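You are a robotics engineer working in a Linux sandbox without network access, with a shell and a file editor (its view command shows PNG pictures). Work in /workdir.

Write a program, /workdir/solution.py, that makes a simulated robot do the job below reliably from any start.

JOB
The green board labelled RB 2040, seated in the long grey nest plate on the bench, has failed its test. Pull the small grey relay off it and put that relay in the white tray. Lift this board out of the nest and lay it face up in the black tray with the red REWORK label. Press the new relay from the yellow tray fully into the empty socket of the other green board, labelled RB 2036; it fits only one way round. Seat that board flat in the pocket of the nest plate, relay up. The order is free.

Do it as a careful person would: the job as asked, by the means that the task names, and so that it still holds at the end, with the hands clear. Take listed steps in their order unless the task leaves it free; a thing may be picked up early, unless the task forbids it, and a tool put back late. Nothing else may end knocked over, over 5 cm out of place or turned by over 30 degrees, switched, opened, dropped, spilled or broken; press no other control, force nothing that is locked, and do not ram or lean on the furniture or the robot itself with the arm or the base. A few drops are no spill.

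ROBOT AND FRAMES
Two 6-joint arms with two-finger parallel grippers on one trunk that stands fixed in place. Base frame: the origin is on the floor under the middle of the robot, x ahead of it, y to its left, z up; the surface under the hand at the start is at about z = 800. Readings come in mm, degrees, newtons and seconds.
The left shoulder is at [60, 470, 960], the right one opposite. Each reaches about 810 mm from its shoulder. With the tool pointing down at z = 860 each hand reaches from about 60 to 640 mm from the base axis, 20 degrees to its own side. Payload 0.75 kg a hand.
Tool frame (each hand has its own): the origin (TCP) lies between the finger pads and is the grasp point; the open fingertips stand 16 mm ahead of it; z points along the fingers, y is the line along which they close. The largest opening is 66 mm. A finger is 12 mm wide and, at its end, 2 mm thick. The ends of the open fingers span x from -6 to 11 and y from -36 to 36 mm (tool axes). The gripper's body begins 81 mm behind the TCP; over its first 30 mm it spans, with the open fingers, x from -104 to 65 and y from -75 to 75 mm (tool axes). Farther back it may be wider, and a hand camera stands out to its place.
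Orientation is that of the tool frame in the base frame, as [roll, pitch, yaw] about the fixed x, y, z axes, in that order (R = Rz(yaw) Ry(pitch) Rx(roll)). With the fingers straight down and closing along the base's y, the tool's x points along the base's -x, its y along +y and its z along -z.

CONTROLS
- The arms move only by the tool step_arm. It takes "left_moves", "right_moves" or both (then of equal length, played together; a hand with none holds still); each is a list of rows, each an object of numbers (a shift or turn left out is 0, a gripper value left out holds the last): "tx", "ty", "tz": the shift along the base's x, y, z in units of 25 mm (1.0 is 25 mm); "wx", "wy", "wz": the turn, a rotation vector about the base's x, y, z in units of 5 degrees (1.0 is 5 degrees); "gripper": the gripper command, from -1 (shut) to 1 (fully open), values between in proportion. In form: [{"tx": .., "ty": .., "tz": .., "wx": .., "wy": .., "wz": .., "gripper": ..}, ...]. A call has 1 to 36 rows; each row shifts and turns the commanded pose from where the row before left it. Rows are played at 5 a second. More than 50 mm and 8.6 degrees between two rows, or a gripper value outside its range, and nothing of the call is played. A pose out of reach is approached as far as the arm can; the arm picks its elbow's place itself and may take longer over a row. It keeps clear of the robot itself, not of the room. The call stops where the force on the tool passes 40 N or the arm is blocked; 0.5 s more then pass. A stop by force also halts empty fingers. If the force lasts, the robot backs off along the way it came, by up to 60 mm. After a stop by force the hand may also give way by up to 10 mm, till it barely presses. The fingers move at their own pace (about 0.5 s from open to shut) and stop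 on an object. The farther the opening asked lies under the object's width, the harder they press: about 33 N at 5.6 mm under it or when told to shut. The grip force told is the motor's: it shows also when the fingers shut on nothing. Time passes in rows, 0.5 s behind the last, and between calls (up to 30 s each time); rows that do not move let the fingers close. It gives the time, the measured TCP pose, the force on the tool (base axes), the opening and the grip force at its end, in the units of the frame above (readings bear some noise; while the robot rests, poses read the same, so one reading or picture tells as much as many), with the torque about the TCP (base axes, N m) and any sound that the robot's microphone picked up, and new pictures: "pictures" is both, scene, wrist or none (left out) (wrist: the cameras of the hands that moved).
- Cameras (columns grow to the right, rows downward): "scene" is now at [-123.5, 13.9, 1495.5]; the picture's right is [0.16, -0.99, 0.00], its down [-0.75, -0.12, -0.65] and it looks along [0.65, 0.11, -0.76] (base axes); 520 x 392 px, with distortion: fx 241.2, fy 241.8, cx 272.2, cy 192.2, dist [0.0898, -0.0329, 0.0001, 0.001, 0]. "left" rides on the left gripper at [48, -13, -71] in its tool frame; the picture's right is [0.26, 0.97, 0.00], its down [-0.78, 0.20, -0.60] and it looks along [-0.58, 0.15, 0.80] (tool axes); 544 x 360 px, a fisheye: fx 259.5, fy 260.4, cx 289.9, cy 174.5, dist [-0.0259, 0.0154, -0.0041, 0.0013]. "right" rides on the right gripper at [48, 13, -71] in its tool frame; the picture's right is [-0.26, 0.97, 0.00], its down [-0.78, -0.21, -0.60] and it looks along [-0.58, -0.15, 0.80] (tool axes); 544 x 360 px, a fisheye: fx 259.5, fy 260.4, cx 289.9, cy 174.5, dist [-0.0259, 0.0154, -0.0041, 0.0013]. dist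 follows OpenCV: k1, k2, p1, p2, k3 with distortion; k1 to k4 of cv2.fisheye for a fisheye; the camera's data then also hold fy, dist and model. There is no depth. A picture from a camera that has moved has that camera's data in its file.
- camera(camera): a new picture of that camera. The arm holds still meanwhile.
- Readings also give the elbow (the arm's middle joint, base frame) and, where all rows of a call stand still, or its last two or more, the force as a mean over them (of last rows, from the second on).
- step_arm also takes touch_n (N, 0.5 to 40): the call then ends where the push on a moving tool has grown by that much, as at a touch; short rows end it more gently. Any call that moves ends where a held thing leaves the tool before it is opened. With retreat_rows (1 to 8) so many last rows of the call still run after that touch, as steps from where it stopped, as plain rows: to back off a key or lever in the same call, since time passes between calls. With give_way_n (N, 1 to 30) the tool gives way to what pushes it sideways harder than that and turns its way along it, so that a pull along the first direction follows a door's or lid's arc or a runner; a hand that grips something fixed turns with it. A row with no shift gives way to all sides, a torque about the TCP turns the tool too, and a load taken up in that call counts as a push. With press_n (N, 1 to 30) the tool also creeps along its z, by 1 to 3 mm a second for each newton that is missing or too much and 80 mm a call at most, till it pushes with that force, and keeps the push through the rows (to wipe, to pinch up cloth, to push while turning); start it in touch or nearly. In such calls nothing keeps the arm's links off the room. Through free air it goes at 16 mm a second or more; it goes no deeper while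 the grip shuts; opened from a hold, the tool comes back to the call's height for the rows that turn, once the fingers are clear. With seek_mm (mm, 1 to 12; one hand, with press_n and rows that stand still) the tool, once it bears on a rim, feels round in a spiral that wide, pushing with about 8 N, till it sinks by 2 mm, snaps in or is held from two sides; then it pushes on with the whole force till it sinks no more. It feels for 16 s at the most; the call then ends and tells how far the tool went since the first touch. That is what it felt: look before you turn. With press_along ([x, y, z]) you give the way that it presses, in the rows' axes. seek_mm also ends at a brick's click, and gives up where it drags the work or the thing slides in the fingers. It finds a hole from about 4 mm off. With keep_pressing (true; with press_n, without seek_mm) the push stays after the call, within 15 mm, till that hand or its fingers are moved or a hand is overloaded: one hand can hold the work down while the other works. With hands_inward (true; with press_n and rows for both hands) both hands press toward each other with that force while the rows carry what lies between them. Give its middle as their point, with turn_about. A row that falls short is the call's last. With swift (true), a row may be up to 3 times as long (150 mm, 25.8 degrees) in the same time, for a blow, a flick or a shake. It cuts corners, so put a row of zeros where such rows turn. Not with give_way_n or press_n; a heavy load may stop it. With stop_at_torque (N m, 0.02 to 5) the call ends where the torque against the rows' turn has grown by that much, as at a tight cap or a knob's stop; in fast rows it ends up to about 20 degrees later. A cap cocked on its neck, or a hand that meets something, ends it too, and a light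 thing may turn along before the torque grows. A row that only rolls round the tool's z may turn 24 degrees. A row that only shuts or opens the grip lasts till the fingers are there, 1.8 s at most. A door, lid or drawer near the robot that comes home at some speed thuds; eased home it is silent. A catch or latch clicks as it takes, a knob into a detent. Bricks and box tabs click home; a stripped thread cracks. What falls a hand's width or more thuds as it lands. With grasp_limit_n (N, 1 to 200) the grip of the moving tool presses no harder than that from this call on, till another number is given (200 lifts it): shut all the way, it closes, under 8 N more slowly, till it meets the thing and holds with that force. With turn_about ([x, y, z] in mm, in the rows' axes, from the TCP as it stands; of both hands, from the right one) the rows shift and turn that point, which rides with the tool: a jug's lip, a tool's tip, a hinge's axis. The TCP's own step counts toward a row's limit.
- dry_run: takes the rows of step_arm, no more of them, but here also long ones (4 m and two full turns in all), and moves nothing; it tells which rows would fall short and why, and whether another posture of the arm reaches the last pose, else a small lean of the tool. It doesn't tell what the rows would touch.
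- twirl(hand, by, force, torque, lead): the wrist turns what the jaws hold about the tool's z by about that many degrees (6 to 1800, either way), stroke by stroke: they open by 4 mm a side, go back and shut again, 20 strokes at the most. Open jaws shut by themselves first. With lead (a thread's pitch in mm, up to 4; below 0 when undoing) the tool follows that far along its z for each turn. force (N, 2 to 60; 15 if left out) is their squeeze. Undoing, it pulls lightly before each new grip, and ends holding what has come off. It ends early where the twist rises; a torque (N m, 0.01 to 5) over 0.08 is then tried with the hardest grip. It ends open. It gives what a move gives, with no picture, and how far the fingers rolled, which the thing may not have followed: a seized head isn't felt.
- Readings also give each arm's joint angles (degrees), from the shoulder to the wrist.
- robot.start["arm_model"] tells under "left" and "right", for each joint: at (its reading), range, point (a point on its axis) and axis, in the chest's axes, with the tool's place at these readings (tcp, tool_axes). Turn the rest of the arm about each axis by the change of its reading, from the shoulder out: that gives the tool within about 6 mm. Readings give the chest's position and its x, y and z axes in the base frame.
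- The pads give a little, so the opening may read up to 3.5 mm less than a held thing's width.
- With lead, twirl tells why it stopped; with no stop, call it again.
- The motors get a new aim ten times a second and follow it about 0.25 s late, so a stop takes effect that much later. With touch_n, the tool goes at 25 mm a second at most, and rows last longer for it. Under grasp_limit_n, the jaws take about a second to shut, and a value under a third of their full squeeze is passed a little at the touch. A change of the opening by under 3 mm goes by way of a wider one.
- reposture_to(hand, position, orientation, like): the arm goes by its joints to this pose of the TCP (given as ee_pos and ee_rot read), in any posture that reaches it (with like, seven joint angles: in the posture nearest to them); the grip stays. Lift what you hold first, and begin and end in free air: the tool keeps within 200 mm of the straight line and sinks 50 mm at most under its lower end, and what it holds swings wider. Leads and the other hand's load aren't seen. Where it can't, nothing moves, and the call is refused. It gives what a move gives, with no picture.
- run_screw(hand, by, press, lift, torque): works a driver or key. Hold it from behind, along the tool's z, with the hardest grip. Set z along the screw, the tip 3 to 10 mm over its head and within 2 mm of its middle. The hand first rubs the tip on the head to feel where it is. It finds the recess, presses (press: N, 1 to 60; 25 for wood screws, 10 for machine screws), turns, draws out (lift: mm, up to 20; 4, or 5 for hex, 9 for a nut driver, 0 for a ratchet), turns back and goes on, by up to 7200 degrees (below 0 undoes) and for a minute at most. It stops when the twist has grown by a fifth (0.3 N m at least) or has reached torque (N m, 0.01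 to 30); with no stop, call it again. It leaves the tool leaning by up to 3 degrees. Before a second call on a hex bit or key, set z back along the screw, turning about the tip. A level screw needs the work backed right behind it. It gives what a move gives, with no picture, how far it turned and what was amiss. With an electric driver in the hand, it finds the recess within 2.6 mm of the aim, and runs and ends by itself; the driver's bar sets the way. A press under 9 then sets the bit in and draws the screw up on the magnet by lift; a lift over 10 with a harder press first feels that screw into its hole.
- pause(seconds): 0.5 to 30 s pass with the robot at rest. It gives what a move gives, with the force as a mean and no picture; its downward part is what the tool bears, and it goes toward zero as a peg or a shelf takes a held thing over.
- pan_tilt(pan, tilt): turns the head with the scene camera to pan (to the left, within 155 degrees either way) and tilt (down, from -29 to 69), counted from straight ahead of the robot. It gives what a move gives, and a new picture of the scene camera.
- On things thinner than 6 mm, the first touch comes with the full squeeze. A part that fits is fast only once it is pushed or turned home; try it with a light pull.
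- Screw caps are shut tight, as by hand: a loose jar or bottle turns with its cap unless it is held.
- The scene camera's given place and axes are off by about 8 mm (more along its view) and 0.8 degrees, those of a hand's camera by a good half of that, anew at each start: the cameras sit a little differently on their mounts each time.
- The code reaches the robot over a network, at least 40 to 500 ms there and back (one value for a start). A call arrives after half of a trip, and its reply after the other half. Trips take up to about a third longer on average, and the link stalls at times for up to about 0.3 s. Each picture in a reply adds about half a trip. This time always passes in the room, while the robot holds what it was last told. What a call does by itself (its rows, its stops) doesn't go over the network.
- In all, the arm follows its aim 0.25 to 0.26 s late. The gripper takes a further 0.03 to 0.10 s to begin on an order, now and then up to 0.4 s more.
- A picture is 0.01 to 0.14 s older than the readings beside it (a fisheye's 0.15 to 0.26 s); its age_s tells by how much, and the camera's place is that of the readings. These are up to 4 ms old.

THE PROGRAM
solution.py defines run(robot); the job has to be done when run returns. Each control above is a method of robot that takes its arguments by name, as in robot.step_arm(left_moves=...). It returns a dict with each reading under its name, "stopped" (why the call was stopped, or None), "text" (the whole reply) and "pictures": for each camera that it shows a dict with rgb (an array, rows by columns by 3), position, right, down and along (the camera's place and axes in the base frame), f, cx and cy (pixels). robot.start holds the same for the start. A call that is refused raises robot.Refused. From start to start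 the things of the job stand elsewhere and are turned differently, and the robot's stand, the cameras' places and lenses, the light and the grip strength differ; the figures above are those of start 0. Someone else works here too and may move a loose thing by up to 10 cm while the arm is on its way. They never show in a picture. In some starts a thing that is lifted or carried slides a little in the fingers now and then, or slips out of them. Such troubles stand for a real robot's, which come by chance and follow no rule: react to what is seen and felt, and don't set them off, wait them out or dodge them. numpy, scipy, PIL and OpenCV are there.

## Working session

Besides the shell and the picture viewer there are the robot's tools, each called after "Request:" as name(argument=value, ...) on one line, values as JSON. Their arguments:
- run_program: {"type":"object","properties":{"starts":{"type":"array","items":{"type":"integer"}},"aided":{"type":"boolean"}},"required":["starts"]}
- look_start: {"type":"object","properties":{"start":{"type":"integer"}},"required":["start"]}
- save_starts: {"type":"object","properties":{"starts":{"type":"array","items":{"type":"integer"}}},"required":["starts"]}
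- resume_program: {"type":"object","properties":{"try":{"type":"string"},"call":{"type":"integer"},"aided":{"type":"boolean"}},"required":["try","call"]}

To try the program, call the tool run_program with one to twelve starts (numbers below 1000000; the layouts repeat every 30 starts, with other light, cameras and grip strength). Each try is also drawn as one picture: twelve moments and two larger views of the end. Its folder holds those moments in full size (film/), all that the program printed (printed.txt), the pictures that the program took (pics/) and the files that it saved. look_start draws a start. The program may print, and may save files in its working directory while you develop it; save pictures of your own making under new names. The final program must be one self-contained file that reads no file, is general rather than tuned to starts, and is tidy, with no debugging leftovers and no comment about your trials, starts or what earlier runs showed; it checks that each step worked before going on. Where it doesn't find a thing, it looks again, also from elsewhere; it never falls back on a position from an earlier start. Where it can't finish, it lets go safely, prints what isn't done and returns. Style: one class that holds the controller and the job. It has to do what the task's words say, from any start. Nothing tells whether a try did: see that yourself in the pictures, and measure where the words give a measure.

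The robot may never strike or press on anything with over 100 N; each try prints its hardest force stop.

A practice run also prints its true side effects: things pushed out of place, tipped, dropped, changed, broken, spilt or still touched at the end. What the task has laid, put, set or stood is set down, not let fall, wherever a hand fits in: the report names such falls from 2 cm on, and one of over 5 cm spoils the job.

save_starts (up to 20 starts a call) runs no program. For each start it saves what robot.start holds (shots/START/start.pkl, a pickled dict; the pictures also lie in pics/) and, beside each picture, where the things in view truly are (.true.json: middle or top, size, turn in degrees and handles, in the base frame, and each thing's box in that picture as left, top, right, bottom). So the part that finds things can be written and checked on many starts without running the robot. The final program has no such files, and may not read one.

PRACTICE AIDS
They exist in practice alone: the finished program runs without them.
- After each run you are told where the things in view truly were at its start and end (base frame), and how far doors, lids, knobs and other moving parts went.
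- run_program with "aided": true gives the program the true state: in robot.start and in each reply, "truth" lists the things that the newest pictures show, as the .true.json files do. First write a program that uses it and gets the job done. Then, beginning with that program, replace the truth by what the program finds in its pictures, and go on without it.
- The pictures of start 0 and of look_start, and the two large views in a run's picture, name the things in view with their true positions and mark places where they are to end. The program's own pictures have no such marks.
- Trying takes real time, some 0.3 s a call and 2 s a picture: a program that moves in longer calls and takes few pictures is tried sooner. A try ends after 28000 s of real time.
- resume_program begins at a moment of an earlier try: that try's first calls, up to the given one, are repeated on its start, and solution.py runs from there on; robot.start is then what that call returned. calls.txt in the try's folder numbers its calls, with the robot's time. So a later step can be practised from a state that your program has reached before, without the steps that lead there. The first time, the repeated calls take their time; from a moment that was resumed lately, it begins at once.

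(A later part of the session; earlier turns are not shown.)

```bash
cd /workdir && ls -la . src dev runs && wc -l src/* dev/* && cat src/a_geom.py
```

```text
.:
total 84
drwxr-xr-x 10 agent agent  4096 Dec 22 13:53 .
drwxr-xr-x 22 root  root   4096 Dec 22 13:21 ..
drwxr-xr-x  2 agent agent  4096 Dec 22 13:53 __pycache__
-rw-r--r--  1 agent agent   395 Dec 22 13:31 crop.py
drwxr-xr-x  2 agent agent  4096 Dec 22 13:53 dev
-rw-r--r--  1 agent agent   728 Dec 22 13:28 mont.py
-rw-r--r--  1 agent agent   486 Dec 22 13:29 mounts.py
drwxr-xr-x  2 agent agent  4096 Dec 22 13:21 pics
drwxr-xr-x 13 agent agent  4096 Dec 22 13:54 runs
drwxr-xr-x 22 agent agent  4096 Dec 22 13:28 shots
-rw-r--r--  1 agent agent 26767 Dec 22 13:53 solution.py
drwxr-xr-x  2 agent agent  4096 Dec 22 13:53 src
drwxr-xr-x  3 agent agent  4096 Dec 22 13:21 start0
-rw-r--r--  1 agent agent  1033 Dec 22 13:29 tab.py
drwxr-xr-x  2 agent agent  4096 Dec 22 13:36 view

dev:
total 244
drwxr-xr-x  2 agent agent   4096 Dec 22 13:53 .
drwxr-xr-x 10 agent agent   4096 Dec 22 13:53 ..
-rw-r--r--  1 agent agent   2362 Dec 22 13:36 Ms.pkl
-rw-r--r--  1 agent agent   3369 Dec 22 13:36 Ms2.pkl
-rw-r--r--  1 agent agent   1600 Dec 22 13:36 ba0.py
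-rw-r--r--  1 agent agent   3493 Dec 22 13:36 ba1.py
-rw-r--r--  1 agent agent    902 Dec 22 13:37 ba2.py
-rw-r--r--  1 agent agent   2216 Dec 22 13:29 base.py
-rw-r--r--  1 agent agent   1161 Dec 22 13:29 e1.py
-rw-r--r--  1 agent agent   1543 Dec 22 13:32 e2.py
-rw-r--r--  1 agent agent   1481 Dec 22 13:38 e3.py
-rw-r--r--  1 agent agent    639 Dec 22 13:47 e4.py
-rw-r--r--  1 agent agent    609 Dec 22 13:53 e5.py
-rw-r--r--  1 agent agent   1316 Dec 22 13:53 e5r.py
-rw-r--r--  1 agent agent   4328 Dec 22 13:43 fing.py
-rw-r--r--  1 agent agent   2150 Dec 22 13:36 geo.py
-rw-r--r--  1 agent agent 139859 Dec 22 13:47 kin.pkl
-rw-r--r--  1 agent agent   2021 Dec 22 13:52 lib.py
-rw-r--r--  1 agent agent   1251 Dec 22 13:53 logwrap.py
-rw-r--r--  1 agent agent   7107 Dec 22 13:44 mounts.pkl
-rw-r--r--  1 agent agent   1573 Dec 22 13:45 t_board.py
-rw-r--r--  1 agent agent    674 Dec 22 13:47 t_fric.py
-rw-r--r--  1 agent agent   1922 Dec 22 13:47 t_kin.py
-rw-r--r--  1 agent agent    922 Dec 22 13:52 t_kp.py
-rw-r--r--  1 agent agent    684 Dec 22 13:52 t_step.py

runs:
total 52
drwxr-xr-x 13 agent agent 4096 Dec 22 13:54 .
drwxr-xr-x 10 agent agent 4096 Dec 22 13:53 ..
drwxr-xr-x  3 agent agent 4096 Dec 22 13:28 002_start1
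drwxr-xr-x  4 agent agent 4096 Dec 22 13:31 003_start0
drwxr-xr-x  4 agent agent 4096 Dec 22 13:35 004_start0
drwxr-xr-x  4 agent agent 4096 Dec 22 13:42 005_start0
drwxr-xr-x  4 agent agent 4096 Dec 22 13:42 005_start16
drwxr-xr-x  4 agent agent 4096 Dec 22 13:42 005_start3
drwxr-xr-x  4 agent agent 4096 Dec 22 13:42 005_start5
drwxr-xr-x  4 agent agent 4096 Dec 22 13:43 005_start8
drwxr-xr-x  4 agent agent 4096 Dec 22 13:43 005_start9
drwxr-xr-x  4 agent agent 4096 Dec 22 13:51 006_start9
drwxr-xr-x  4 agent agent 4096 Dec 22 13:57 007_start4

src:
total 40
drwxr-xr-x  2 agent agent 4096 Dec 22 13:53 .
drwxr-xr-x 10 agent agent 4096 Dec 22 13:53 ..
-rw-r--r--  1 agent agent 5867 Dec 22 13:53 a_geom.py
-rw-r--r--  1 agent agent 3226 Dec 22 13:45 b_fingers.py
-rw-r--r--  1 agent agent 4255 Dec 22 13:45 c_board.py
-rw-r--r--  1 agent agent 3523 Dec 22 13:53 d_arm.py
-rw-r--r--  1 agent agent 6720 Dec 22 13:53 m_ctrl.py
   176 src/a_geom.py
    65 src/b_fingers.py
    82 src/c_board.py
    74 src/d_arm.py
   146 src/m_ctrl.py
     5 dev/Ms.pkl
     5 dev/Ms2.pkl
    27 dev/ba0.py
    54 dev/ba1.py
    17 dev/ba2.py
    44 dev/base.py
    23 dev/e1.py
    29 dev/e2.py
    29 dev/e3.py
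    15 dev/e4.py
     8 dev/e5.py
    22 dev/e5r.py
    74 dev/fing.py
    41 dev/geo.py
   997 dev/kin.pkl
    25 dev/lib.py
    26 dev/logwrap.py
    28 dev/mounts.pkl
    26 dev/t_board.py
    12 dev/t_fric.py
    36 dev/t_kin.py
    14 dev/t_kp.py
    11 dev/t_step.py
  2111 total
import cv2
import numpy as np
from scipy import ndimage
from scipy.optimize import least_squares
from scipy.spatial import cKDTree
from scipy.spatial.transform import Rotation

# ---------------------------------------------------------------- rigid poses (mm, degrees)

inv, norm = np.linalg.inv, np.linalg.norm


def pose(turn=None, place=(0, 0, 0)):
    out = np.eye(4)
    out[:3, 3] = place
    if turn is not None:
        out[:3, :3] = turn
    return out


def shift(x=0.0, y=0.0, z=0.0):
    return pose(place=(x, y, z))


def spin(x=0.0, y=0.0, z=0.0):
    return pose(cv2.Rodrigues(np.radians([x, y, z]).astype(float))[0])


def from_vector(v):
    return shift(*v[:3]) @ spin(*v[3:])


def to_vector(m):
    return np.r_[m[:3, 3], Rotation.from_matrix(m[:3, :3]).as_rotvec(degrees=True)]


def between(a, b):
    """Shift and rotation vector, in the base's axes, that lead from pose a to pose b."""
    return to_vector(pose(b[:3, :3] @ a[:3, :3].T, b[:3, 3] - a[:3, 3]))


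def moved(a, step):
    return pose(spin(*step[3:])[:3, :3] @ a[:3, :3], a[:3, 3] + step[:3])


def apply(m, points):
    return np.asarray(points, float) @ m[:3, :3].T + m[:3, 3]


def yaw_of(m):
    return np.degrees(np.arctan2(m[1, 0], m[0, 0]))


def tilt_of(m):
    return np.degrees(np.arccos(np.clip(m[2, 2], -1, 1)))


def flat(x, y, z, yaw):
    return shift(x, y, z) @ spin(z=yaw)


def wrap(angle, period=360.0):
    return (angle + period / 2) % period - period / 2


def grid(*axes):
    return np.stack(np.meshgrid(*axes, indexing='ij'), -1).reshape(-1, len(axes))


def solve(residuals, size, scale=None, prior=None, rounds=4):
    """Gauss-Newton from zero; residuals beyond scale count less, the prior's count in full."""
    x = np.zeros(size)

    def both(v):
        return np.r_[residuals(v), prior(v)] if prior else residuals(v)

    for _ in range(rounds):
        r = both(x)
        weight = np.ones(len(r))
        if scale:
            count = len(r) - (len(prior(x)) if prior else 0)
            weight[:count] = 1 / np.sqrt(scale ** 2 + r[:count] ** 2)
        slopes = np.stack([(both(x + 1e-3 * e) - r) / 1e-3 for e in np.eye(size)], 1) * weight[:, None]
        x -= np.linalg.solve(slopes.T @ slopes + 1e-6 * np.eye(size), slopes.T @ (r * weight))
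    return x


# ---------------------------------------------------------------- cameras

def project(pic, points):
    """Pixels of points given in the camera's frame."""
    x, y, z = np.moveaxis(points, -1, 0)
    k = pic.get('dist', np.zeros(5))
    if pic.get('model') == 'fisheye':
        r = np.hypot(x, y) + 1e-9
        t = np.arctan2(r, z)
        s = t * np.polyval([k[3], k[2], k[1], k[0], 1], t * t) / r
        a, b = x * s, y * s
    else:
        x, y = x / np.maximum(z, 1.0), y / np.maximum(z, 1.0)
        r2 = np.minimum(x * x + y * y, 2.8)
        s = np.polyval([k[4], k[1], k[0], 1], r2)
        a, b = x * s + k[3] * r2, y * s + k[2] * r2
    return np.stack([pic['f'] * a + pic['cx'], pic.get('fy', pic['f']) * b + pic['cy']], -1)


def rays(pic, pixels):
    """Unit directions, in the frame of a hand's camera, of these pixels."""
    a = (pixels[..., 0] - pic['cx']) / pic['f']
    b = (pixels[..., 1] - pic['cy']) / pic['fy']
    k = pic['dist']
    t = d = np.hypot(a, b) + 1e-9
    for _ in range(6):
        t = d / np.polyval([k[3], k[2], k[1], k[0], 1], t * t)
    return np.stack([np.sin(t) * a / d, np.sin(t) * b / d, np.cos(t)], -1)


def on_plane(pic, camera, pixels, z):
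    """x and y where the pixels' rays meet the level plane at height z."""
    d = rays(pic, pixels) @ camera[:3, :3].T
    return camera[:2, 3] + d[..., :2] * ((z - camera[2, 3]) / np.minimum(d[..., 2:], -1e-3))


def sample(image, pixels, mode=cv2.INTER_LINEAR):
    """Image values at an array of pixels of any shape; zero outside the picture."""
    count = pixels.size // 2
    padded = np.zeros((-(-max(count, 1) // 1024) * 1024, 2), np.float32)
    padded[:count] = np.clip(pixels.reshape(-1, 2), -9, 9999)
    values = cv2.remap(image, padded.reshape(-1, 1024, 2), None, mode)
    return values.reshape((-1,) + image.shape[2:])[:count].reshape(pixels.shape[:-1] + image.shape[2:])


def grey_of(pic):
    return pic['rgb'].astype(np.float32).mean(2)


def blur(image, sigma):
    return cv2.GaussianBlur(image, (0, 0), sigma)


def edge_pixels(pic, seen, edges):
    """Pixels and outward picture normals of edge points (rows of point, tangent, outward)."""
    point, along, out = edges[:, 0], edges[:, 1], edges[:, 2]
    at = project(pic, apply(seen, point))
    tangent = project(pic, apply(seen, point + 0.1 * along)) - at
    normal = tangent[:, ::-1] * [1, -1] / (norm(tangent, axis=1)[:, None] + 1e-12)
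    outward = project(pic, apply(seen, point + 0.1 * out)) - at
    return at, normal * np.sign((outward * normal).sum(1))[:, None]


def find_steps(image, at, normal, reach, signed=True):
    """The strongest rise (or, unsigned, change) of the image along each normal: pixel and slope."""
    s = np.arange(-reach - 3, reach + 3.01, 0.125)
    line = at[:, None] + s[None, :, None] * normal[:, None]
    slope = 8 * ndimage.gaussian_filter1d(sample(image, line), 6, axis=1, order=1)[:, 24:-24]
    if not signed:
        slope = norm(slope.reshape(slope.shape[:2] + (-1,)), axis=2)
    best = slope.argmax(1)
    inner = (best > 0) & (best < slope.shape[1] - 1)
    return line[np.arange(len(at)), best + 24], slope.max(1) * inner


def segment(start, along, steps, outward):
    return [(np.add(start, np.multiply(t, along)), along, outward) for t in steps]


def given_pose(pic):
    axes = np.c_[pic['right'], pic['down'], pic['along']]
    return pose(Rotation.from_matrix(axes).as_matrix(), pic['position'])


def mean_pose(poses):
    poses = np.array(poses)
    return pose(Rotation.from_matrix(poses[:, :3, :3]).mean().as_matrix(), poses[:, :3, 3].mean(0))
```

```bash
cd /workdir && cat src/b_fingers.py src/c_board.py
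```

```text
# ---------------------------------------------------------------- the fingers, as the hand's camera sees them

TIP = np.array([3.4, 0.0, 16.0])      # middle between the fingers' end edges, tool frame
TIP_HALF = 4.87                       # half the length of an end edge
TIP_THICK = 1.95
FRONT_FLARE, BACK_FLARE, OUTER_FLARE, INNER_FLARE = 0.2, 0.364, 0.438, 0.101


def finger_edges(gap):
    """The outline of both wide open fingers."""
    y, rows = gap / 2, []
    rows += segment(TIP + [0, y, 0], (1, 0, 0), np.linspace(-3, 3, 8), (0, 0, 1))
    rows += segment(TIP + [-TIP_HALF, y, 0], (-BACK_FLARE, INNER_FLARE, -1), np.linspace(2, 44, 20), (-1, 0, 0))
    rows += segment(TIP + [TIP_HALF, y + TIP_THICK, 0], (FRONT_FLARE, OUTER_FLARE, -1),
                    np.linspace(2, 26, 14), (0, 1, 0))
    rows = np.array(rows, float)
    return np.concatenate([rows, rows * [1, -1, 1]])


def fit_mount(views, given):
    """The camera's pose in the tool frame from (picture, gap) pairs, and the share of outline that agrees."""
    pic, gap = views[0]
    edges = finger_edges(gap)
    _, normal = edge_pixels(pic, inv(given), edges)
    offsets = grid(np.arange(-14, 14.1), np.arange(-11, 11.1), np.arange(-22, 22.1))
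    at = project(pic, apply(inv(given), edges[None, :, 0] - offsets[:, None]))
    grey = blur(grey_of(pic), 1.5)
    contrast = np.tanh((sample(grey, at + 3 * normal) - sample(grey, at - 3 * normal)) / 60)
    mount = shift(*offsets[contrast.mean(1).argmax()]) @ given
    for reach in (6, 3, 2):
        found = []
        for pic, gap in views:
            edges = finger_edges(gap)
            at, normal = edge_pixels(pic, inv(mount), edges)
            step, slope = find_steps(grey_of(pic), at, normal, reach)
            found.append((pic, edges[slope > 8, 0], step[slope > 8], normal[slope > 8]))

        def misses(v):
            seen = inv(mount @ from_vector(v))
            return np.concatenate([((project(p, apply(seen, e)) - s) * n).sum(1) for p, e, s, n in found])

        def prior(v):
            return to_vector(inv(given) @ mount @ from_vector(v)) / [4, 4, 8, 0.25, 0.25, 0.25]

        mount = mount @ from_vector(solve(misses, 6, reach / 8, prior))
    return mount, (abs(misses(np.zeros(6))) < 0.6).sum() / (len(edges) * len(views))


def open_view(pic, mount, gap):
    """1 where the picture shows the room, 0 on the fingers and at the picture's border."""
    height, width = pic['rgb'].shape[:2]
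    mask = np.zeros((height, width), np.uint8)
    cv2.circle(mask, (int(pic['cx']), int(pic['cy'])), int(1.06 * pic['f']), 1, -1)
    for side in (1, -1):
        rings = []
        for t in np.arange(0, 73, 8.0):
            xs = (TIP_HALF + FRONT_FLARE * t, -TIP_HALF - BACK_FLARE * t)
            ys = (gap / 2 + INNER_FLARE * t, gap / 2 + TIP_THICK + OUTER_FLARE * t)
            rings.append(project(pic, apply(inv(mount), [TIP + [x, side * y, -t] for x in xs for y in ys])))
        for near, far in zip(rings, rings[1:]):
            cv2.fillConvexPoly(mask, cv2.convexHull(np.round(np.r_[near, far]).astype(np.int32)), 0)
    mask[[0, -1]] = mask[:, [0, -1]] = 0
    return cv2.erode(mask, cv2.getStructuringElement(cv2.MORPH_ELLIPSE, (5, 5))).astype(np.float32)


# ---------------------------------------------------------------- the boards
# Board frame: origin in the middle of the upper face, x toward the socket's end, y toward the label.

BOARD_HALF = np.array([50.0, 35.0])
BOARD_THICK = 1.6
VIAS = np.pad([
    (27.26, 30.39), (39.83, 30.88), (35.89, 27.11), (38.22, 26.56), (42.91, 26.89), (23.77, 22.95),
    (-31.77, 20.38), (-6.02, 18.82), (9.10, 17.47), (-8.43, 14.69), (42.41, 3.57), (40.42, 1.93), (37.88, 1.42),
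    (44.07, -4.96), (39.28, -7.29), (38.85, -13.77), (42.61, -15.67), (44.16, -27.22), (34.04, -5.53),
    (6.51, -7.06), (1.42, -6.90), (-0.34, -3.92), (-3.75, -3.60), (-3.16, -11.34), (-5.06, -14.09),
    (-5.12, -16.25), (1.62, -15.53), (-0.76, -24.49), (-33.06, -29.88), (-37.15, -22.69), (-32.35, -13.73),
    (-27.18, -11.39), (-26.63, 0.32), (-20.65, -15.38), (25.28, -18.38), (-27.10, 19.09), (-21.43, 13.19),
    (-31.87, -10.08), (43.85, -18.89)], ((0, 0), (0, 1)))


def bright_dots(pic):
    """Pixels of the small round bright spots that lie on green."""
    if 'dots' in pic:
        return pic['dots']
    rgb = pic['rgb'].astype(np.float32)
    light = np.log(rgb[..., 0] + 0.5 * rgb[..., 1] + 20)
    r = blur(light, 1.0) - blur(light, 2.0)
    green = (greenness(blur(rgb, 1.5)) > 0.07).astype(np.uint8)
    green = cv2.dilate(cv2.morphologyEx(green, cv2.MORPH_CLOSE, np.ones((31, 31))), np.ones((9, 9)))
    j, i = np.nonzero((r == cv2.dilate(r, np.ones((3, 3)))) & (r > 0.012) & (green > 0) & (pic['open'] > 0))
    dx, dy = (r[j, i + 1] - r[j, i - 1]) / 2, (r[j + 1, i] - r[j - 1, i]) / 2
    xx, yy = r[j, i + 1] + r[j, i - 1] - 2 * r[j, i], r[j + 1, i] + r[j - 1, i] - 2 * r[j, i]
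    xy = (r[j + 1, i + 1] + r[j - 1, i - 1] - r[j + 1, i - 1] - r[j - 1, i + 1]) / 4
    det = np.maximum(xx * yy - xy * xy, 1e-12)
    dots = np.c_[i - (yy * dx - xy * dy) / det, j - (xx * dy - xy * dx) / det]
    pic['dots'] = dots[det > 0.15 * (xx + yy) ** 2]
    return pic['dots']


def greenness(rgb):
    return (rgb[..., 1] - np.maximum(rgb[..., 0], 0.92 * rgb[..., 2])) / (rgb[..., 1] + 25)


def fit_board(pic, seen, reaches=(4, 2.5, 1.5, 0.9)):
    """Refines a board's pose in the camera's frame on its vias; gives the pose and how many agree."""
    dots = bright_dots(pic)
    if len(dots) < 8:
        return seen, 0
    tree, start = cKDTree(dots), seen
    for reach in reaches:
        distance, nearest = tree.query(project(pic, apply(seen, VIAS)))
        vias, spots = VIAS[distance < reach], dots[nearest[distance < reach]]
        if len(vias) < 6:
            return start, 0
        seen = seen @ from_vector(solve(
            lambda v: (project(pic, apply(seen @ from_vector(v), vias)) - spots).ravel(), 6, reach / 5,
            lambda v: to_vector(inv(start) @ seen @ from_vector(v)) / [10, 10, 10, 3, 3, 5], 3))
    distance, nearest = tree.query(project(pic, apply(seen, VIAS)))
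    return seen, len(set(nearest[distance < 0.5]))


def search_board(pic, guess, radius, swing):
    """Looks for a board within radius and swing of a guessed pose in the camera's frame."""
    spots = on_plane(pic, inv(guess), bright_dots(pic), 0.0)
    spots = spots[norm(spots, axis=1) < radius + 62]
    best = guess, 0
    if len(spots) < 8:
        return best
    cell, guesses = 1.25, []
    cells = int(2 * radius / cell) + 1
    eye = inv(guess)[:3, 3]
    for yaw, scale in grid(np.arange(-swing, swing + 0.1, 2.5), np.arange(0.88, 1.13, 0.04)):
        votes = (spots[:, None] - scale * apply(spin(z=yaw), VIAS)[None, :, :2]).reshape(-1, 2)
        votes = ((votes[abs(votes).max(1) < radius] + radius) / cell).astype(int)
        tally = np.bincount(votes[:, 0] * cells + votes[:, 1], minlength=cells * cells).reshape(cells, cells)
        tally = tally[1:, 1:] + tally[:-1, 1:] + tally[1:, :-1] + tally[:-1, :-1]
        place = (np.array(np.unravel_index(tally.argmax(), tally.shape)) + 1) * cell - radius
        guesses.append((tally.max(), *(eye + (np.r_[place, 0] - eye) / scale), yaw))
    for _, x, y, z, yaw in sorted(guesses, reverse=True)[:25]:
        seen, count = fit_board(pic, guess @ flat(x, y, z, yaw), (3, 3, 2.5, 1.5, 0.9))
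        if count > best[1]:
            best = seen, count
        if count >= 22:
            break
    return best
```

```bash
cd /workdir && cat src/d_arm.py src/m_ctrl.py
```

```text
# ---------------------------------------------------------------- the arms' kinematics

JOINTS = [0, 1, 3, 4, 5, 6]                              # the readings' third joint is fixed
SLACK = np.array([0.45, 2.4, 1.25, 0.5, 0.45, 0.6])      # usual width of each joint's friction band
DOWN = np.diag([-1.0, 1.0, -1.0, 1.0])                   # fingers down, camera on the robot's side


def arm_chain(model, chest):
    """The axes of an arm in the base frame, at the angles for which the model gives them."""
    axes = np.array(model['axis'], float)[JOINTS]
    points = np.array(model['point'], float)[JOINTS] + chest
    tool = pose(Rotation.from_matrix(np.transpose(model['tool_axes'])).as_matrix(), model['tcp'] + chest)
    return dict(axes=axes / norm(axes, axis=1)[:, None], points=points, tool=tool,
                at=np.array(model['at'])[JOINTS], range=np.array(model['range'])[JOINTS],
                shoulder=points[1], wrist=apply(inv(tool), points[4]))


def forward(chain, angles):
    """The tool's pose, and its shift and turn for one degree of each joint."""
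    turn, place, points, axes = np.eye(3), np.zeros(3), [], []
    for axis, point, angle in zip(chain['axes'], chain['points'], np.radians(angles - chain['at'])):
        points.append(turn @ point + place)
        axes.append(turn @ axis)
        turn = turn @ cv2.Rodrigues(axis * angle)[0]
        place = points[-1] - turn @ point
    tool = pose(turn, place) @ chain['tool']
    return tool, np.c_[np.radians(np.cross(axes, tool[:3, 3] - np.array(points))), axes].T


def inverse(chain, tool, seed):
    """The joint angles nearest to seed that give this pose, or None."""
    angles = np.array(seed, float)
    for _ in range(30):
        now, slopes = forward(chain, angles)
        miss = between(now, tool)
        if abs(miss).max() < 0.005:
            return angles
        step = np.linalg.solve(slopes.T @ slopes + 1e-4 * np.eye(6), slopes.T @ miss)
        angles = angles + step / max(1.0, abs(step).max() / 25)
    return None


def stretch(chain, tool):
    """How far the wrist lies from the shoulder."""
    return norm(apply(tool, chain['wrist']) - chain['shoulder'])


def plan_path(chain, angles, goal, step):
    """Joint angles along a straight, eased move of the fingertips to goal; None if there is none."""
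    start = forward(chain, angles)[0] @ shift(*TIP)
    goal = goal @ shift(*TIP)
    change = goal[:3, :3] @ start[:3, :3].T
    swing = np.degrees(np.arctan2(change[1, 0] - change[0, 1], change[0, 0] + change[1, 1]))
    for yaw in (swing, swing - np.copysign(360, swing)):
        rest = between(start, moved(goal, np.r_[0, 0, 0, 0, 0, -yaw]))
        count = int(np.ceil(1.5 * max(norm(rest[:3]) / step, (abs(yaw) + norm(rest[3:])) / 6.5, 0.5)))
        path = [angles]
        for t in np.arange(1, count + 1) / count:
            t = t * t * (3 - 2 * t)
            tool = moved(moved(start, t * rest), np.r_[0, 0, 0, 0, 0, t * yaw]) @ shift(*-TIP)
            there = inverse(chain, tool, path[-1])
            if there is None or (there < chain['range'][:, 0] + 2).any() or (there > chain['range'][:, 1] - 2).any():
                break
            path.append(there)
        else:
    return None


def hand_at(point, yaw=0.0, pitch=0.0, roll=0.0):
    """The tool's pose with its fingertips at point; the camera looks toward yaw, pitch leans the hand away from it."""
    return shift(*point) @ spin(z=yaw) @ spin(x=roll) @ spin(y=pitch) @ DOWN @ shift(*-TIP)


HANDS = ('left', 'right')
WIDE = 66.0


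class Trouble(Exception):
    """A step did not work."""


class RelayJob:
    """Drives both arms and does the job."""

    def __init__(self, robot):
        self.robot = robot
        self.now = dict(robot.start)
        chest = np.array(self.now['chest position'], float)
        self.chain = {h: arm_chain(self.now['arm_model'][h], chest) for h in HANDS}
        self.limits = {h: self.chain[h]['range'].copy() for h in HANDS}
        self.read = {h: self.reading(h) for h in HANDS}
        self.command = dict(self.read)
        self.band = {h: np.array([-SLACK / 2, SLACK / 2]) for h in HANDS}
        self.offsets = {h: np.zeros(6) for h in HANDS}
        self.sightings = {h: [] for h in HANDS}
        self.given = {h: [] for h in HANDS}
        self.mount = {}
        self.setup()

    # ------------------------------------------------------------ where the hands are

    def reading(self, hand):
        turn = Rotation.from_euler('xyz', self.now[hand + '_ee_rot'], degrees=True).as_matrix()
        return pose(turn, self.now[hand + '_ee_pos'])

    def gap(self, hand):
        return self.now[hand + '_finger_gap']

    def motor_angles(self, hand):
        angles = np.array(self.now[hand + '_joint angles'], float)[JOINTS]
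        finer = inverse(self.chain[hand], self.read[hand], angles)
        return angles if finer is None else finer

    def angles(self, hand):
        return self.motor_angles(hand) + self.offsets[hand]

    def tool(self, hand):
        """The tool's true pose, as far as it is known."""
        return forward(self.chain[hand], self.angles(hand))[0]

    def tips(self, hand):
        return apply(self.tool(hand), TIP)

    def calibrate(self, hand):
        """Fits the joints' offsets so that the boards that this hand saw lie flat, low and still."""
        chain, sightings = self.chain[hand], self.sightings[hand]
        groups = np.array([s['group'] for s in sightings])
        spread = np.array([s['spread'] for s in sightings])[:, None] * [0.8, 0.8, 0.8, 0.4, 0.4, 0.15]

        def misses(change):
            boards = [forward(chain, s['angles'] + self.offsets[hand] + change)[0] @ s['board'] for s in sightings]
            miss = np.array([between(s['about'], b) for s, b in zip(sightings, boards)])
            for group in set(groups):
                miss[groups == group] -= miss[groups == group].mean(0) * [0.95, 0.95, 0, 0, 0, 1]
            miss[:, 2] -= 0.9 * miss[:, 2].mean()
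            return (miss / spread).ravel()

        def prior(change):
            return (self.offsets[hand] + change) / [0.8, 0.6, 0.9, 2.5, 1.5, 3.0] / 3

        self.offsets[hand] = self.offsets[hand] + solve(misses, 6, 3.0, prior, 5)
        chain['range'] = self.limits[hand] + self.offsets[hand][:, None]

    # ------------------------------------------------------------ moving

    def send(self, hand, commands, opening=None, **options):
        """Plays commanded poses as rows; gives the reason if the robot stopped them."""
        rows, last = [], self.command[hand]
        for command in commands:
            step = between(last, command)
            parts = int(max(norm(step[:3]) / 48, norm(step[3:]) / 8.3)) + 1
            values = np.r_[step[:3] / 25, step[3:] / 5] / parts
            rows += [dict(zip(('tx', 'ty', 'tz', 'wx', 'wy', 'wz'), values.tolist())) for _ in range(parts)]
            last = command
        if opening is not None:
            rows[0]['gripper'] = float(np.clip(2 * opening / WIDE - 1, -1, 1))
        self.command[hand] = last
        for first in range(0, len(rows), 36):
            self.now = self.robot.step_arm(**{hand + '_moves': rows[first:first + 36]}, **options)
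            self.read = {h: self.reading(h) for h in HANDS}
            if self.now['stopped']:
                self.command[hand] = self.read[hand]
                return self.now['stopped']
        return None

    def follow(self, hand, path, opening=None, **options):
        """Follows joint angles, leading each joint by its friction band, and learns the bands on the way."""
        path = path - self.offsets[hand]
        low, high = self.band[hand]
        middle, half = (low + high) / 2, (high - low) / 2
        ways = np.clip(np.diff(path, axis=0) / 0.02, -1, 1)
        if len(ways) > 2:
            ways[-1] = np.clip((path[-1] - path[-3]) / 0.03, -1, 1)
        aims = [path[0] - middle + 0.9 * half * ways[0]] + list(path[1:] - middle + half * ways)
        aims += [aims[-1], aims[-1], path[-1] - middle + 0.25 * half * ways[-1]]
        stopped = self.send(hand, [forward(self.chain[hand], a)[0] for a in aims], opening, **options)
        if not stopped:
            miss = np.clip(self.motor_angles(hand) - path[-1], -1.5, 1.5)
            far = abs(path[-1] - path[0]).max() > 6
            low = low + 0.8 * miss * (far | (ways[-1] > 0.5))
            high = high + 0.8 * miss * (far | (ways[-1] < -0.5))
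            width = np.clip(high - low, 0.5 * SLACK, 1.8 * SLACK)
            self.band[hand] = np.where(ways[-1] > 0, [low, low + width], [high - width, high])
        return stopped

    def move(self, hand, goal, step=36.0, opening=None, **options):
        path = plan_path(self.chain[hand], self.angles(hand), goal, step)
        if path is None:
            raise Trouble(f'the {hand} hand cannot reach {np.round(goal[:3, 3])}')
        return self.follow(hand, path, opening, **options)

    def miss(self, hand, goal):
        """How far the fingertips are from where goal puts them; a degree counts as half a millimetre."""
        step = between(self.tool(hand) @ shift(*TIP), goal @ shift(*TIP))
        return max(norm(step[:3]), 0.5 * norm(step[3:]))

    def settle(self, hand, goal, within=0.8, tries=5, **options):
        for _ in range(tries):
            self.move(hand, goal, **options)
            if self.miss(hand, goal) < within:
                return True
        return False

    def set_fingers(self, hand, opening, **options):
        return self.send(hand, [self.command[hand]] * 2, opening, **options)

    # ------------------------------------------------------------ looking

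    def picture(self, hand):
        """A picture of the hand's camera, with the camera's true pose and the part not hidden by the fingers."""
        pic = dict(self.robot.camera(camera=hand)['pictures'][hand])
        camera = given_pose(pic)
        self.given[hand].append(inv(self.reading(hand)) @ camera)
        self.read[hand] = camera @ inv(mean_pose(self.given[hand]))
        if hand in self.mount:
            pic['open'] = open_view(pic, self.mount[hand], self.gap(hand))
            pic['pose'] = self.tool(hand) @ self.mount[hand]
        return pic
```

```bash
cd /workdir && cat dev/logwrap.py dev/e5.py dev/e5r.py dev/lib.py mont.py crop.py
```

```text
import pickle, traceback
np.set_printoptions(precision=2,suppress=True,linewidth=200)
class Logged:
    def __init__(s,robot):
        s.r=robot;s.start=robot.start;s.Refused=robot.Refused;s.log=[dict(robot.start,fn='start')];s.truth={};s.job=None;s.take(robot.start);s.out=open('dbg.txt','w')
    def take(s,o):
        for t in o.get('truth') or []:
            s.truth[t['name']]=t
        s.relays=[t for t in o.get('truth') or [] if t['name']=='plug-in relay']
    def say(s,*a):
        print(len(s.log)-1,*a,file=s.out);s.out.flush()
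    def __getattr__(s,name):
        f=getattr(s.r,name)
        def g(**kw):
            o=f(**kw);s.take(o)
            d=dict(o,fn=name,kw=kw,stack=[f.name for f in traceback.extract_stack()[-9:-1]])
            if s.job is not None: d['state']=pickle.loads(pickle.dumps({k:getattr(s.job,k,None) for k in('command','offsets','mount','band','held','boards','bench')}))
            s.log.append(d)
            if o.get('stopped'): s.say('STOP',o['stopped'],d['stack'][-4:])
            for k in o:
                if 'sound' in k or 'hear' in k or 'short' in k or 'note' in k: s.say('NOTE',k,o[k])
            return o
        return g
    def save(s): pickle.dump(s.log,open('log.pkl','wb'));s.out.close()
    def setup(self): pass
    def cal(self,h):
        pic=self.picture(h);self.mount[h],q=fit_mount([(pic,self.gap(h))],mean_pose(self.given[h]));self.robot.say('mount',q)
    def see(self,h,B,group=None,rad=25):
        pic=self.picture(h);S,n=search_board(pic,inv(pic['pose'])@B,rad,10)
        if group and n>=14:
            self.sightings[h].append(dict(group=group[0],about=group[1],spread=1,angles=self.motor_angles(h),board=self.mount[h]@S));self.calibrate(h)
        W=self.tool(h)@self.mount[h]@S;self.robot.say('see',n,W[:3,3],'yaw %.2f tilt %.2f'%(yaw_of(W),tilt_of(W)),self.offsets[h]);return W
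def run(robot):
    r=Logged(robot);j=RelayJob(r);r.job=j;h='left'
    try:
        t=r.truth['relay board'];B0=B=flat(*t['centre'][:2],811.6,90)
        j.move('right',hand_at([330,-300,1000]))
        j.move(h,B@hand_at([30,50,110],-90));j.cal(h)
        for p,y,pt,ro in (([10,0,60],-90,-10,0),([10,0,50],-180,10,10),([15,0,45],-180,-20,0)):
            j.move(h,B@hand_at(p,y,pt,ro));B=j.see(h,B,(1,B0))
        rng=np.random.default_rng(0)
        for i in range(6):
            G=hand_at(np.array([18,4,22])+rng.uniform(-2,2,3),180)
            for k in range(4):
                j.move(h,B@G);m=j.miss(h,B@G);B=j.see(h,B,rad=6)
                r.say(i,k,'miss %.2f'%m,'true',between(G@shift(*TIP),inv(B)@j.tool(h)@shift(*TIP)),'w',j.band[h][1]-j.band[h][0])
        G=hand_at([18,4,20],180);j.settle(h,B@G,opening=24);B=j.see(h,B,rad=6)
        G=hand_at([18,4,8],180);j.settle(h,B@G,step=5);B=j.see(h,B,rad=6)
        r.say('at',between(G@shift(*TIP),inv(B)@j.tool(h)@shift(*TIP)))
        j.set_fingers(h,0);j.picture(h);r.say('gap',j.gap(h),j.now['left_gripper_force'])
        for z in (12,20,40):
            j.move(h,B@hand_at([18,4,z],180),step=5);j.picture(h);r.say(z,j.tips(h),j.gap(h),j.now['left_wrist_force'],r.truth['relay board'],r.relays)
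        r.camera(camera='scene')
    finally: r.save()
import glob,pickle,sys,json,time
sys.path.insert(0,'/workdir')
from mont import mont
for _f in sorted(glob.glob('/workdir/src/[a-y]_*.py')): exec(compile(open(_f).read(),_f,'exec'))
np.set_printoptions(precision=2,suppress=True,linewidth=200)
def load(run): return pickle.load(open(f'/workdir/runs/{run}/log.pkl','rb'))
def gam(im,g=0.65): return (255*(np.clip(im,0,255)/255.)**g).astype('uint8')
def bgr(im): return np.ascontiguousarray(im[...,::-1])
def campose(c): return pose(np.c_[c['right'],c['down'],c['along']],c['position'])
def tool(o,h): return pose(Rotation.from_euler('xyz',o[h+'_ee_rot'],degrees=True).as_matrix(),o[h+'_ee_pos'])
def ortho(M): return pose(Rotation.from_matrix(M[:3,:3]).as_matrix(),M[:3,3])
def up(c,s=2,g=0.65): return cv2.resize(bgr(gam(c['rgb'],g)),None,fx=s,fy=s,interpolation=cv2.INTER_CUBIC)
def dots(im,uv,s=2,col=(0,0,255),r=1):
    for u in np.reshape(uv,(-1,2)):cv2.circle(im,tuple(np.round((u+.5)*s-.5).astype(int).tolist()),r,col,-1)
def rect(c,M,x0,x1,y0,y1,res,z=0,img=None):
    X,Y=np.meshgrid(np.arange(x0,x1+1e-6,res),np.arange(y1,y0-1e-6,-res))
    return sample(c['rgb'] if img is None else img,project(c,apply(M,np.stack([X,Y,X*0+z],-1))),cv2.INTER_CUBIC)
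def plot(series,title='',W=750,H=230):
    im=np.full((H,W,3),255,np.uint8);lo=min(np.nanmin(s) for s in series);hi=max(np.nanmax(s) for s in series)+1e-6
    st=10**np.floor(np.log10((hi-lo)/2));st*=[1,2,5][int((hi-lo)/st>8)+int((hi-lo)/st>16)]
    Y=lambda v:int(H-10-(v-lo)/(hi-lo)*(H-20));n=max(len(s) for s in series);X=lambda i:int(45+i*(W-50)/n)
    for v in np.arange(np.ceil(lo/st)*st,hi,st):cv2.line(im,(45,Y(v)),(W,Y(v)),(220,220,220));cv2.putText(im,'%g'%round(v,3),(0,Y(v)+4),0,.4,(0,0,0))
    for i in range(0,n,10):cv2.line(im,(X(i),0),(X(i),H),(230,230,230))
    for s,c in zip(series,[(200,0,0),(0,0,220),(0,150,0),(0,150,200),(150,0,150),(0,0,0)]):cv2.polylines(im,[np.array([(X(i),Y(v)) for i,v in enumerate(s)])],False,c,1,cv2.LINE_AA)
    cv2.putText(im,title,(50,14),0,.5,(0,0,0));return im
import sys,cv2,numpy as np
def mont(ims,cols,out,labels=None):
    h=max(i.shape[0] for i in ims);w=max(i.shape[1] for i in ims)
    rows=(len(ims)+cols-1)//cols
    M=np.zeros((rows*h,cols*w,3),np.uint8)
    for k,i in enumerate(ims):
        if i.ndim==2:i=cv2.cvtColor(i,cv2.COLOR_GRAY2BGR)
        i=i.copy()
        if labels: cv2.putText(i,str(labels[k]),(3,14),0,0.5,(0,255,255),1)
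        M[k//cols*h:k//cols*h+i.shape[0],k%cols*w:k%cols*w+i.shape[1]]=i
    cv2.imwrite(out,M)
if __name__=='__main__':
    fs=sys.argv[4:]
    s=float(sys.argv[3])
    mont([cv2.resize(cv2.imread(f),None,fx=s,fy=s,interpolation=cv2.INTER_CUBIC if s>1 else cv2.INTER_AREA) for f in fs],int(sys.argv[2]),sys.argv[1],[f[-28:] for f in fs])
import sys,cv2
from mont import mont
# out cols scale  file:x0,y0,w,h ...
s=float(sys.argv[3]);ims=[];L=[]
for a in sys.argv[4:]:
    f,b=a.split(':');x,y,w,h=map(int,b.split(','))
    im=cv2.imread(f)[y:y+h,x:x+w]
    im=(255*(im/255.)**0.65).astype('uint8')
    ims.append(cv2.resize(im,None,fx=s,fy=s,interpolation=cv2.INTER_CUBIC));L.append(f[-14:])
mont(ims,int(sys.argv[2]),sys.argv[1],L)
```

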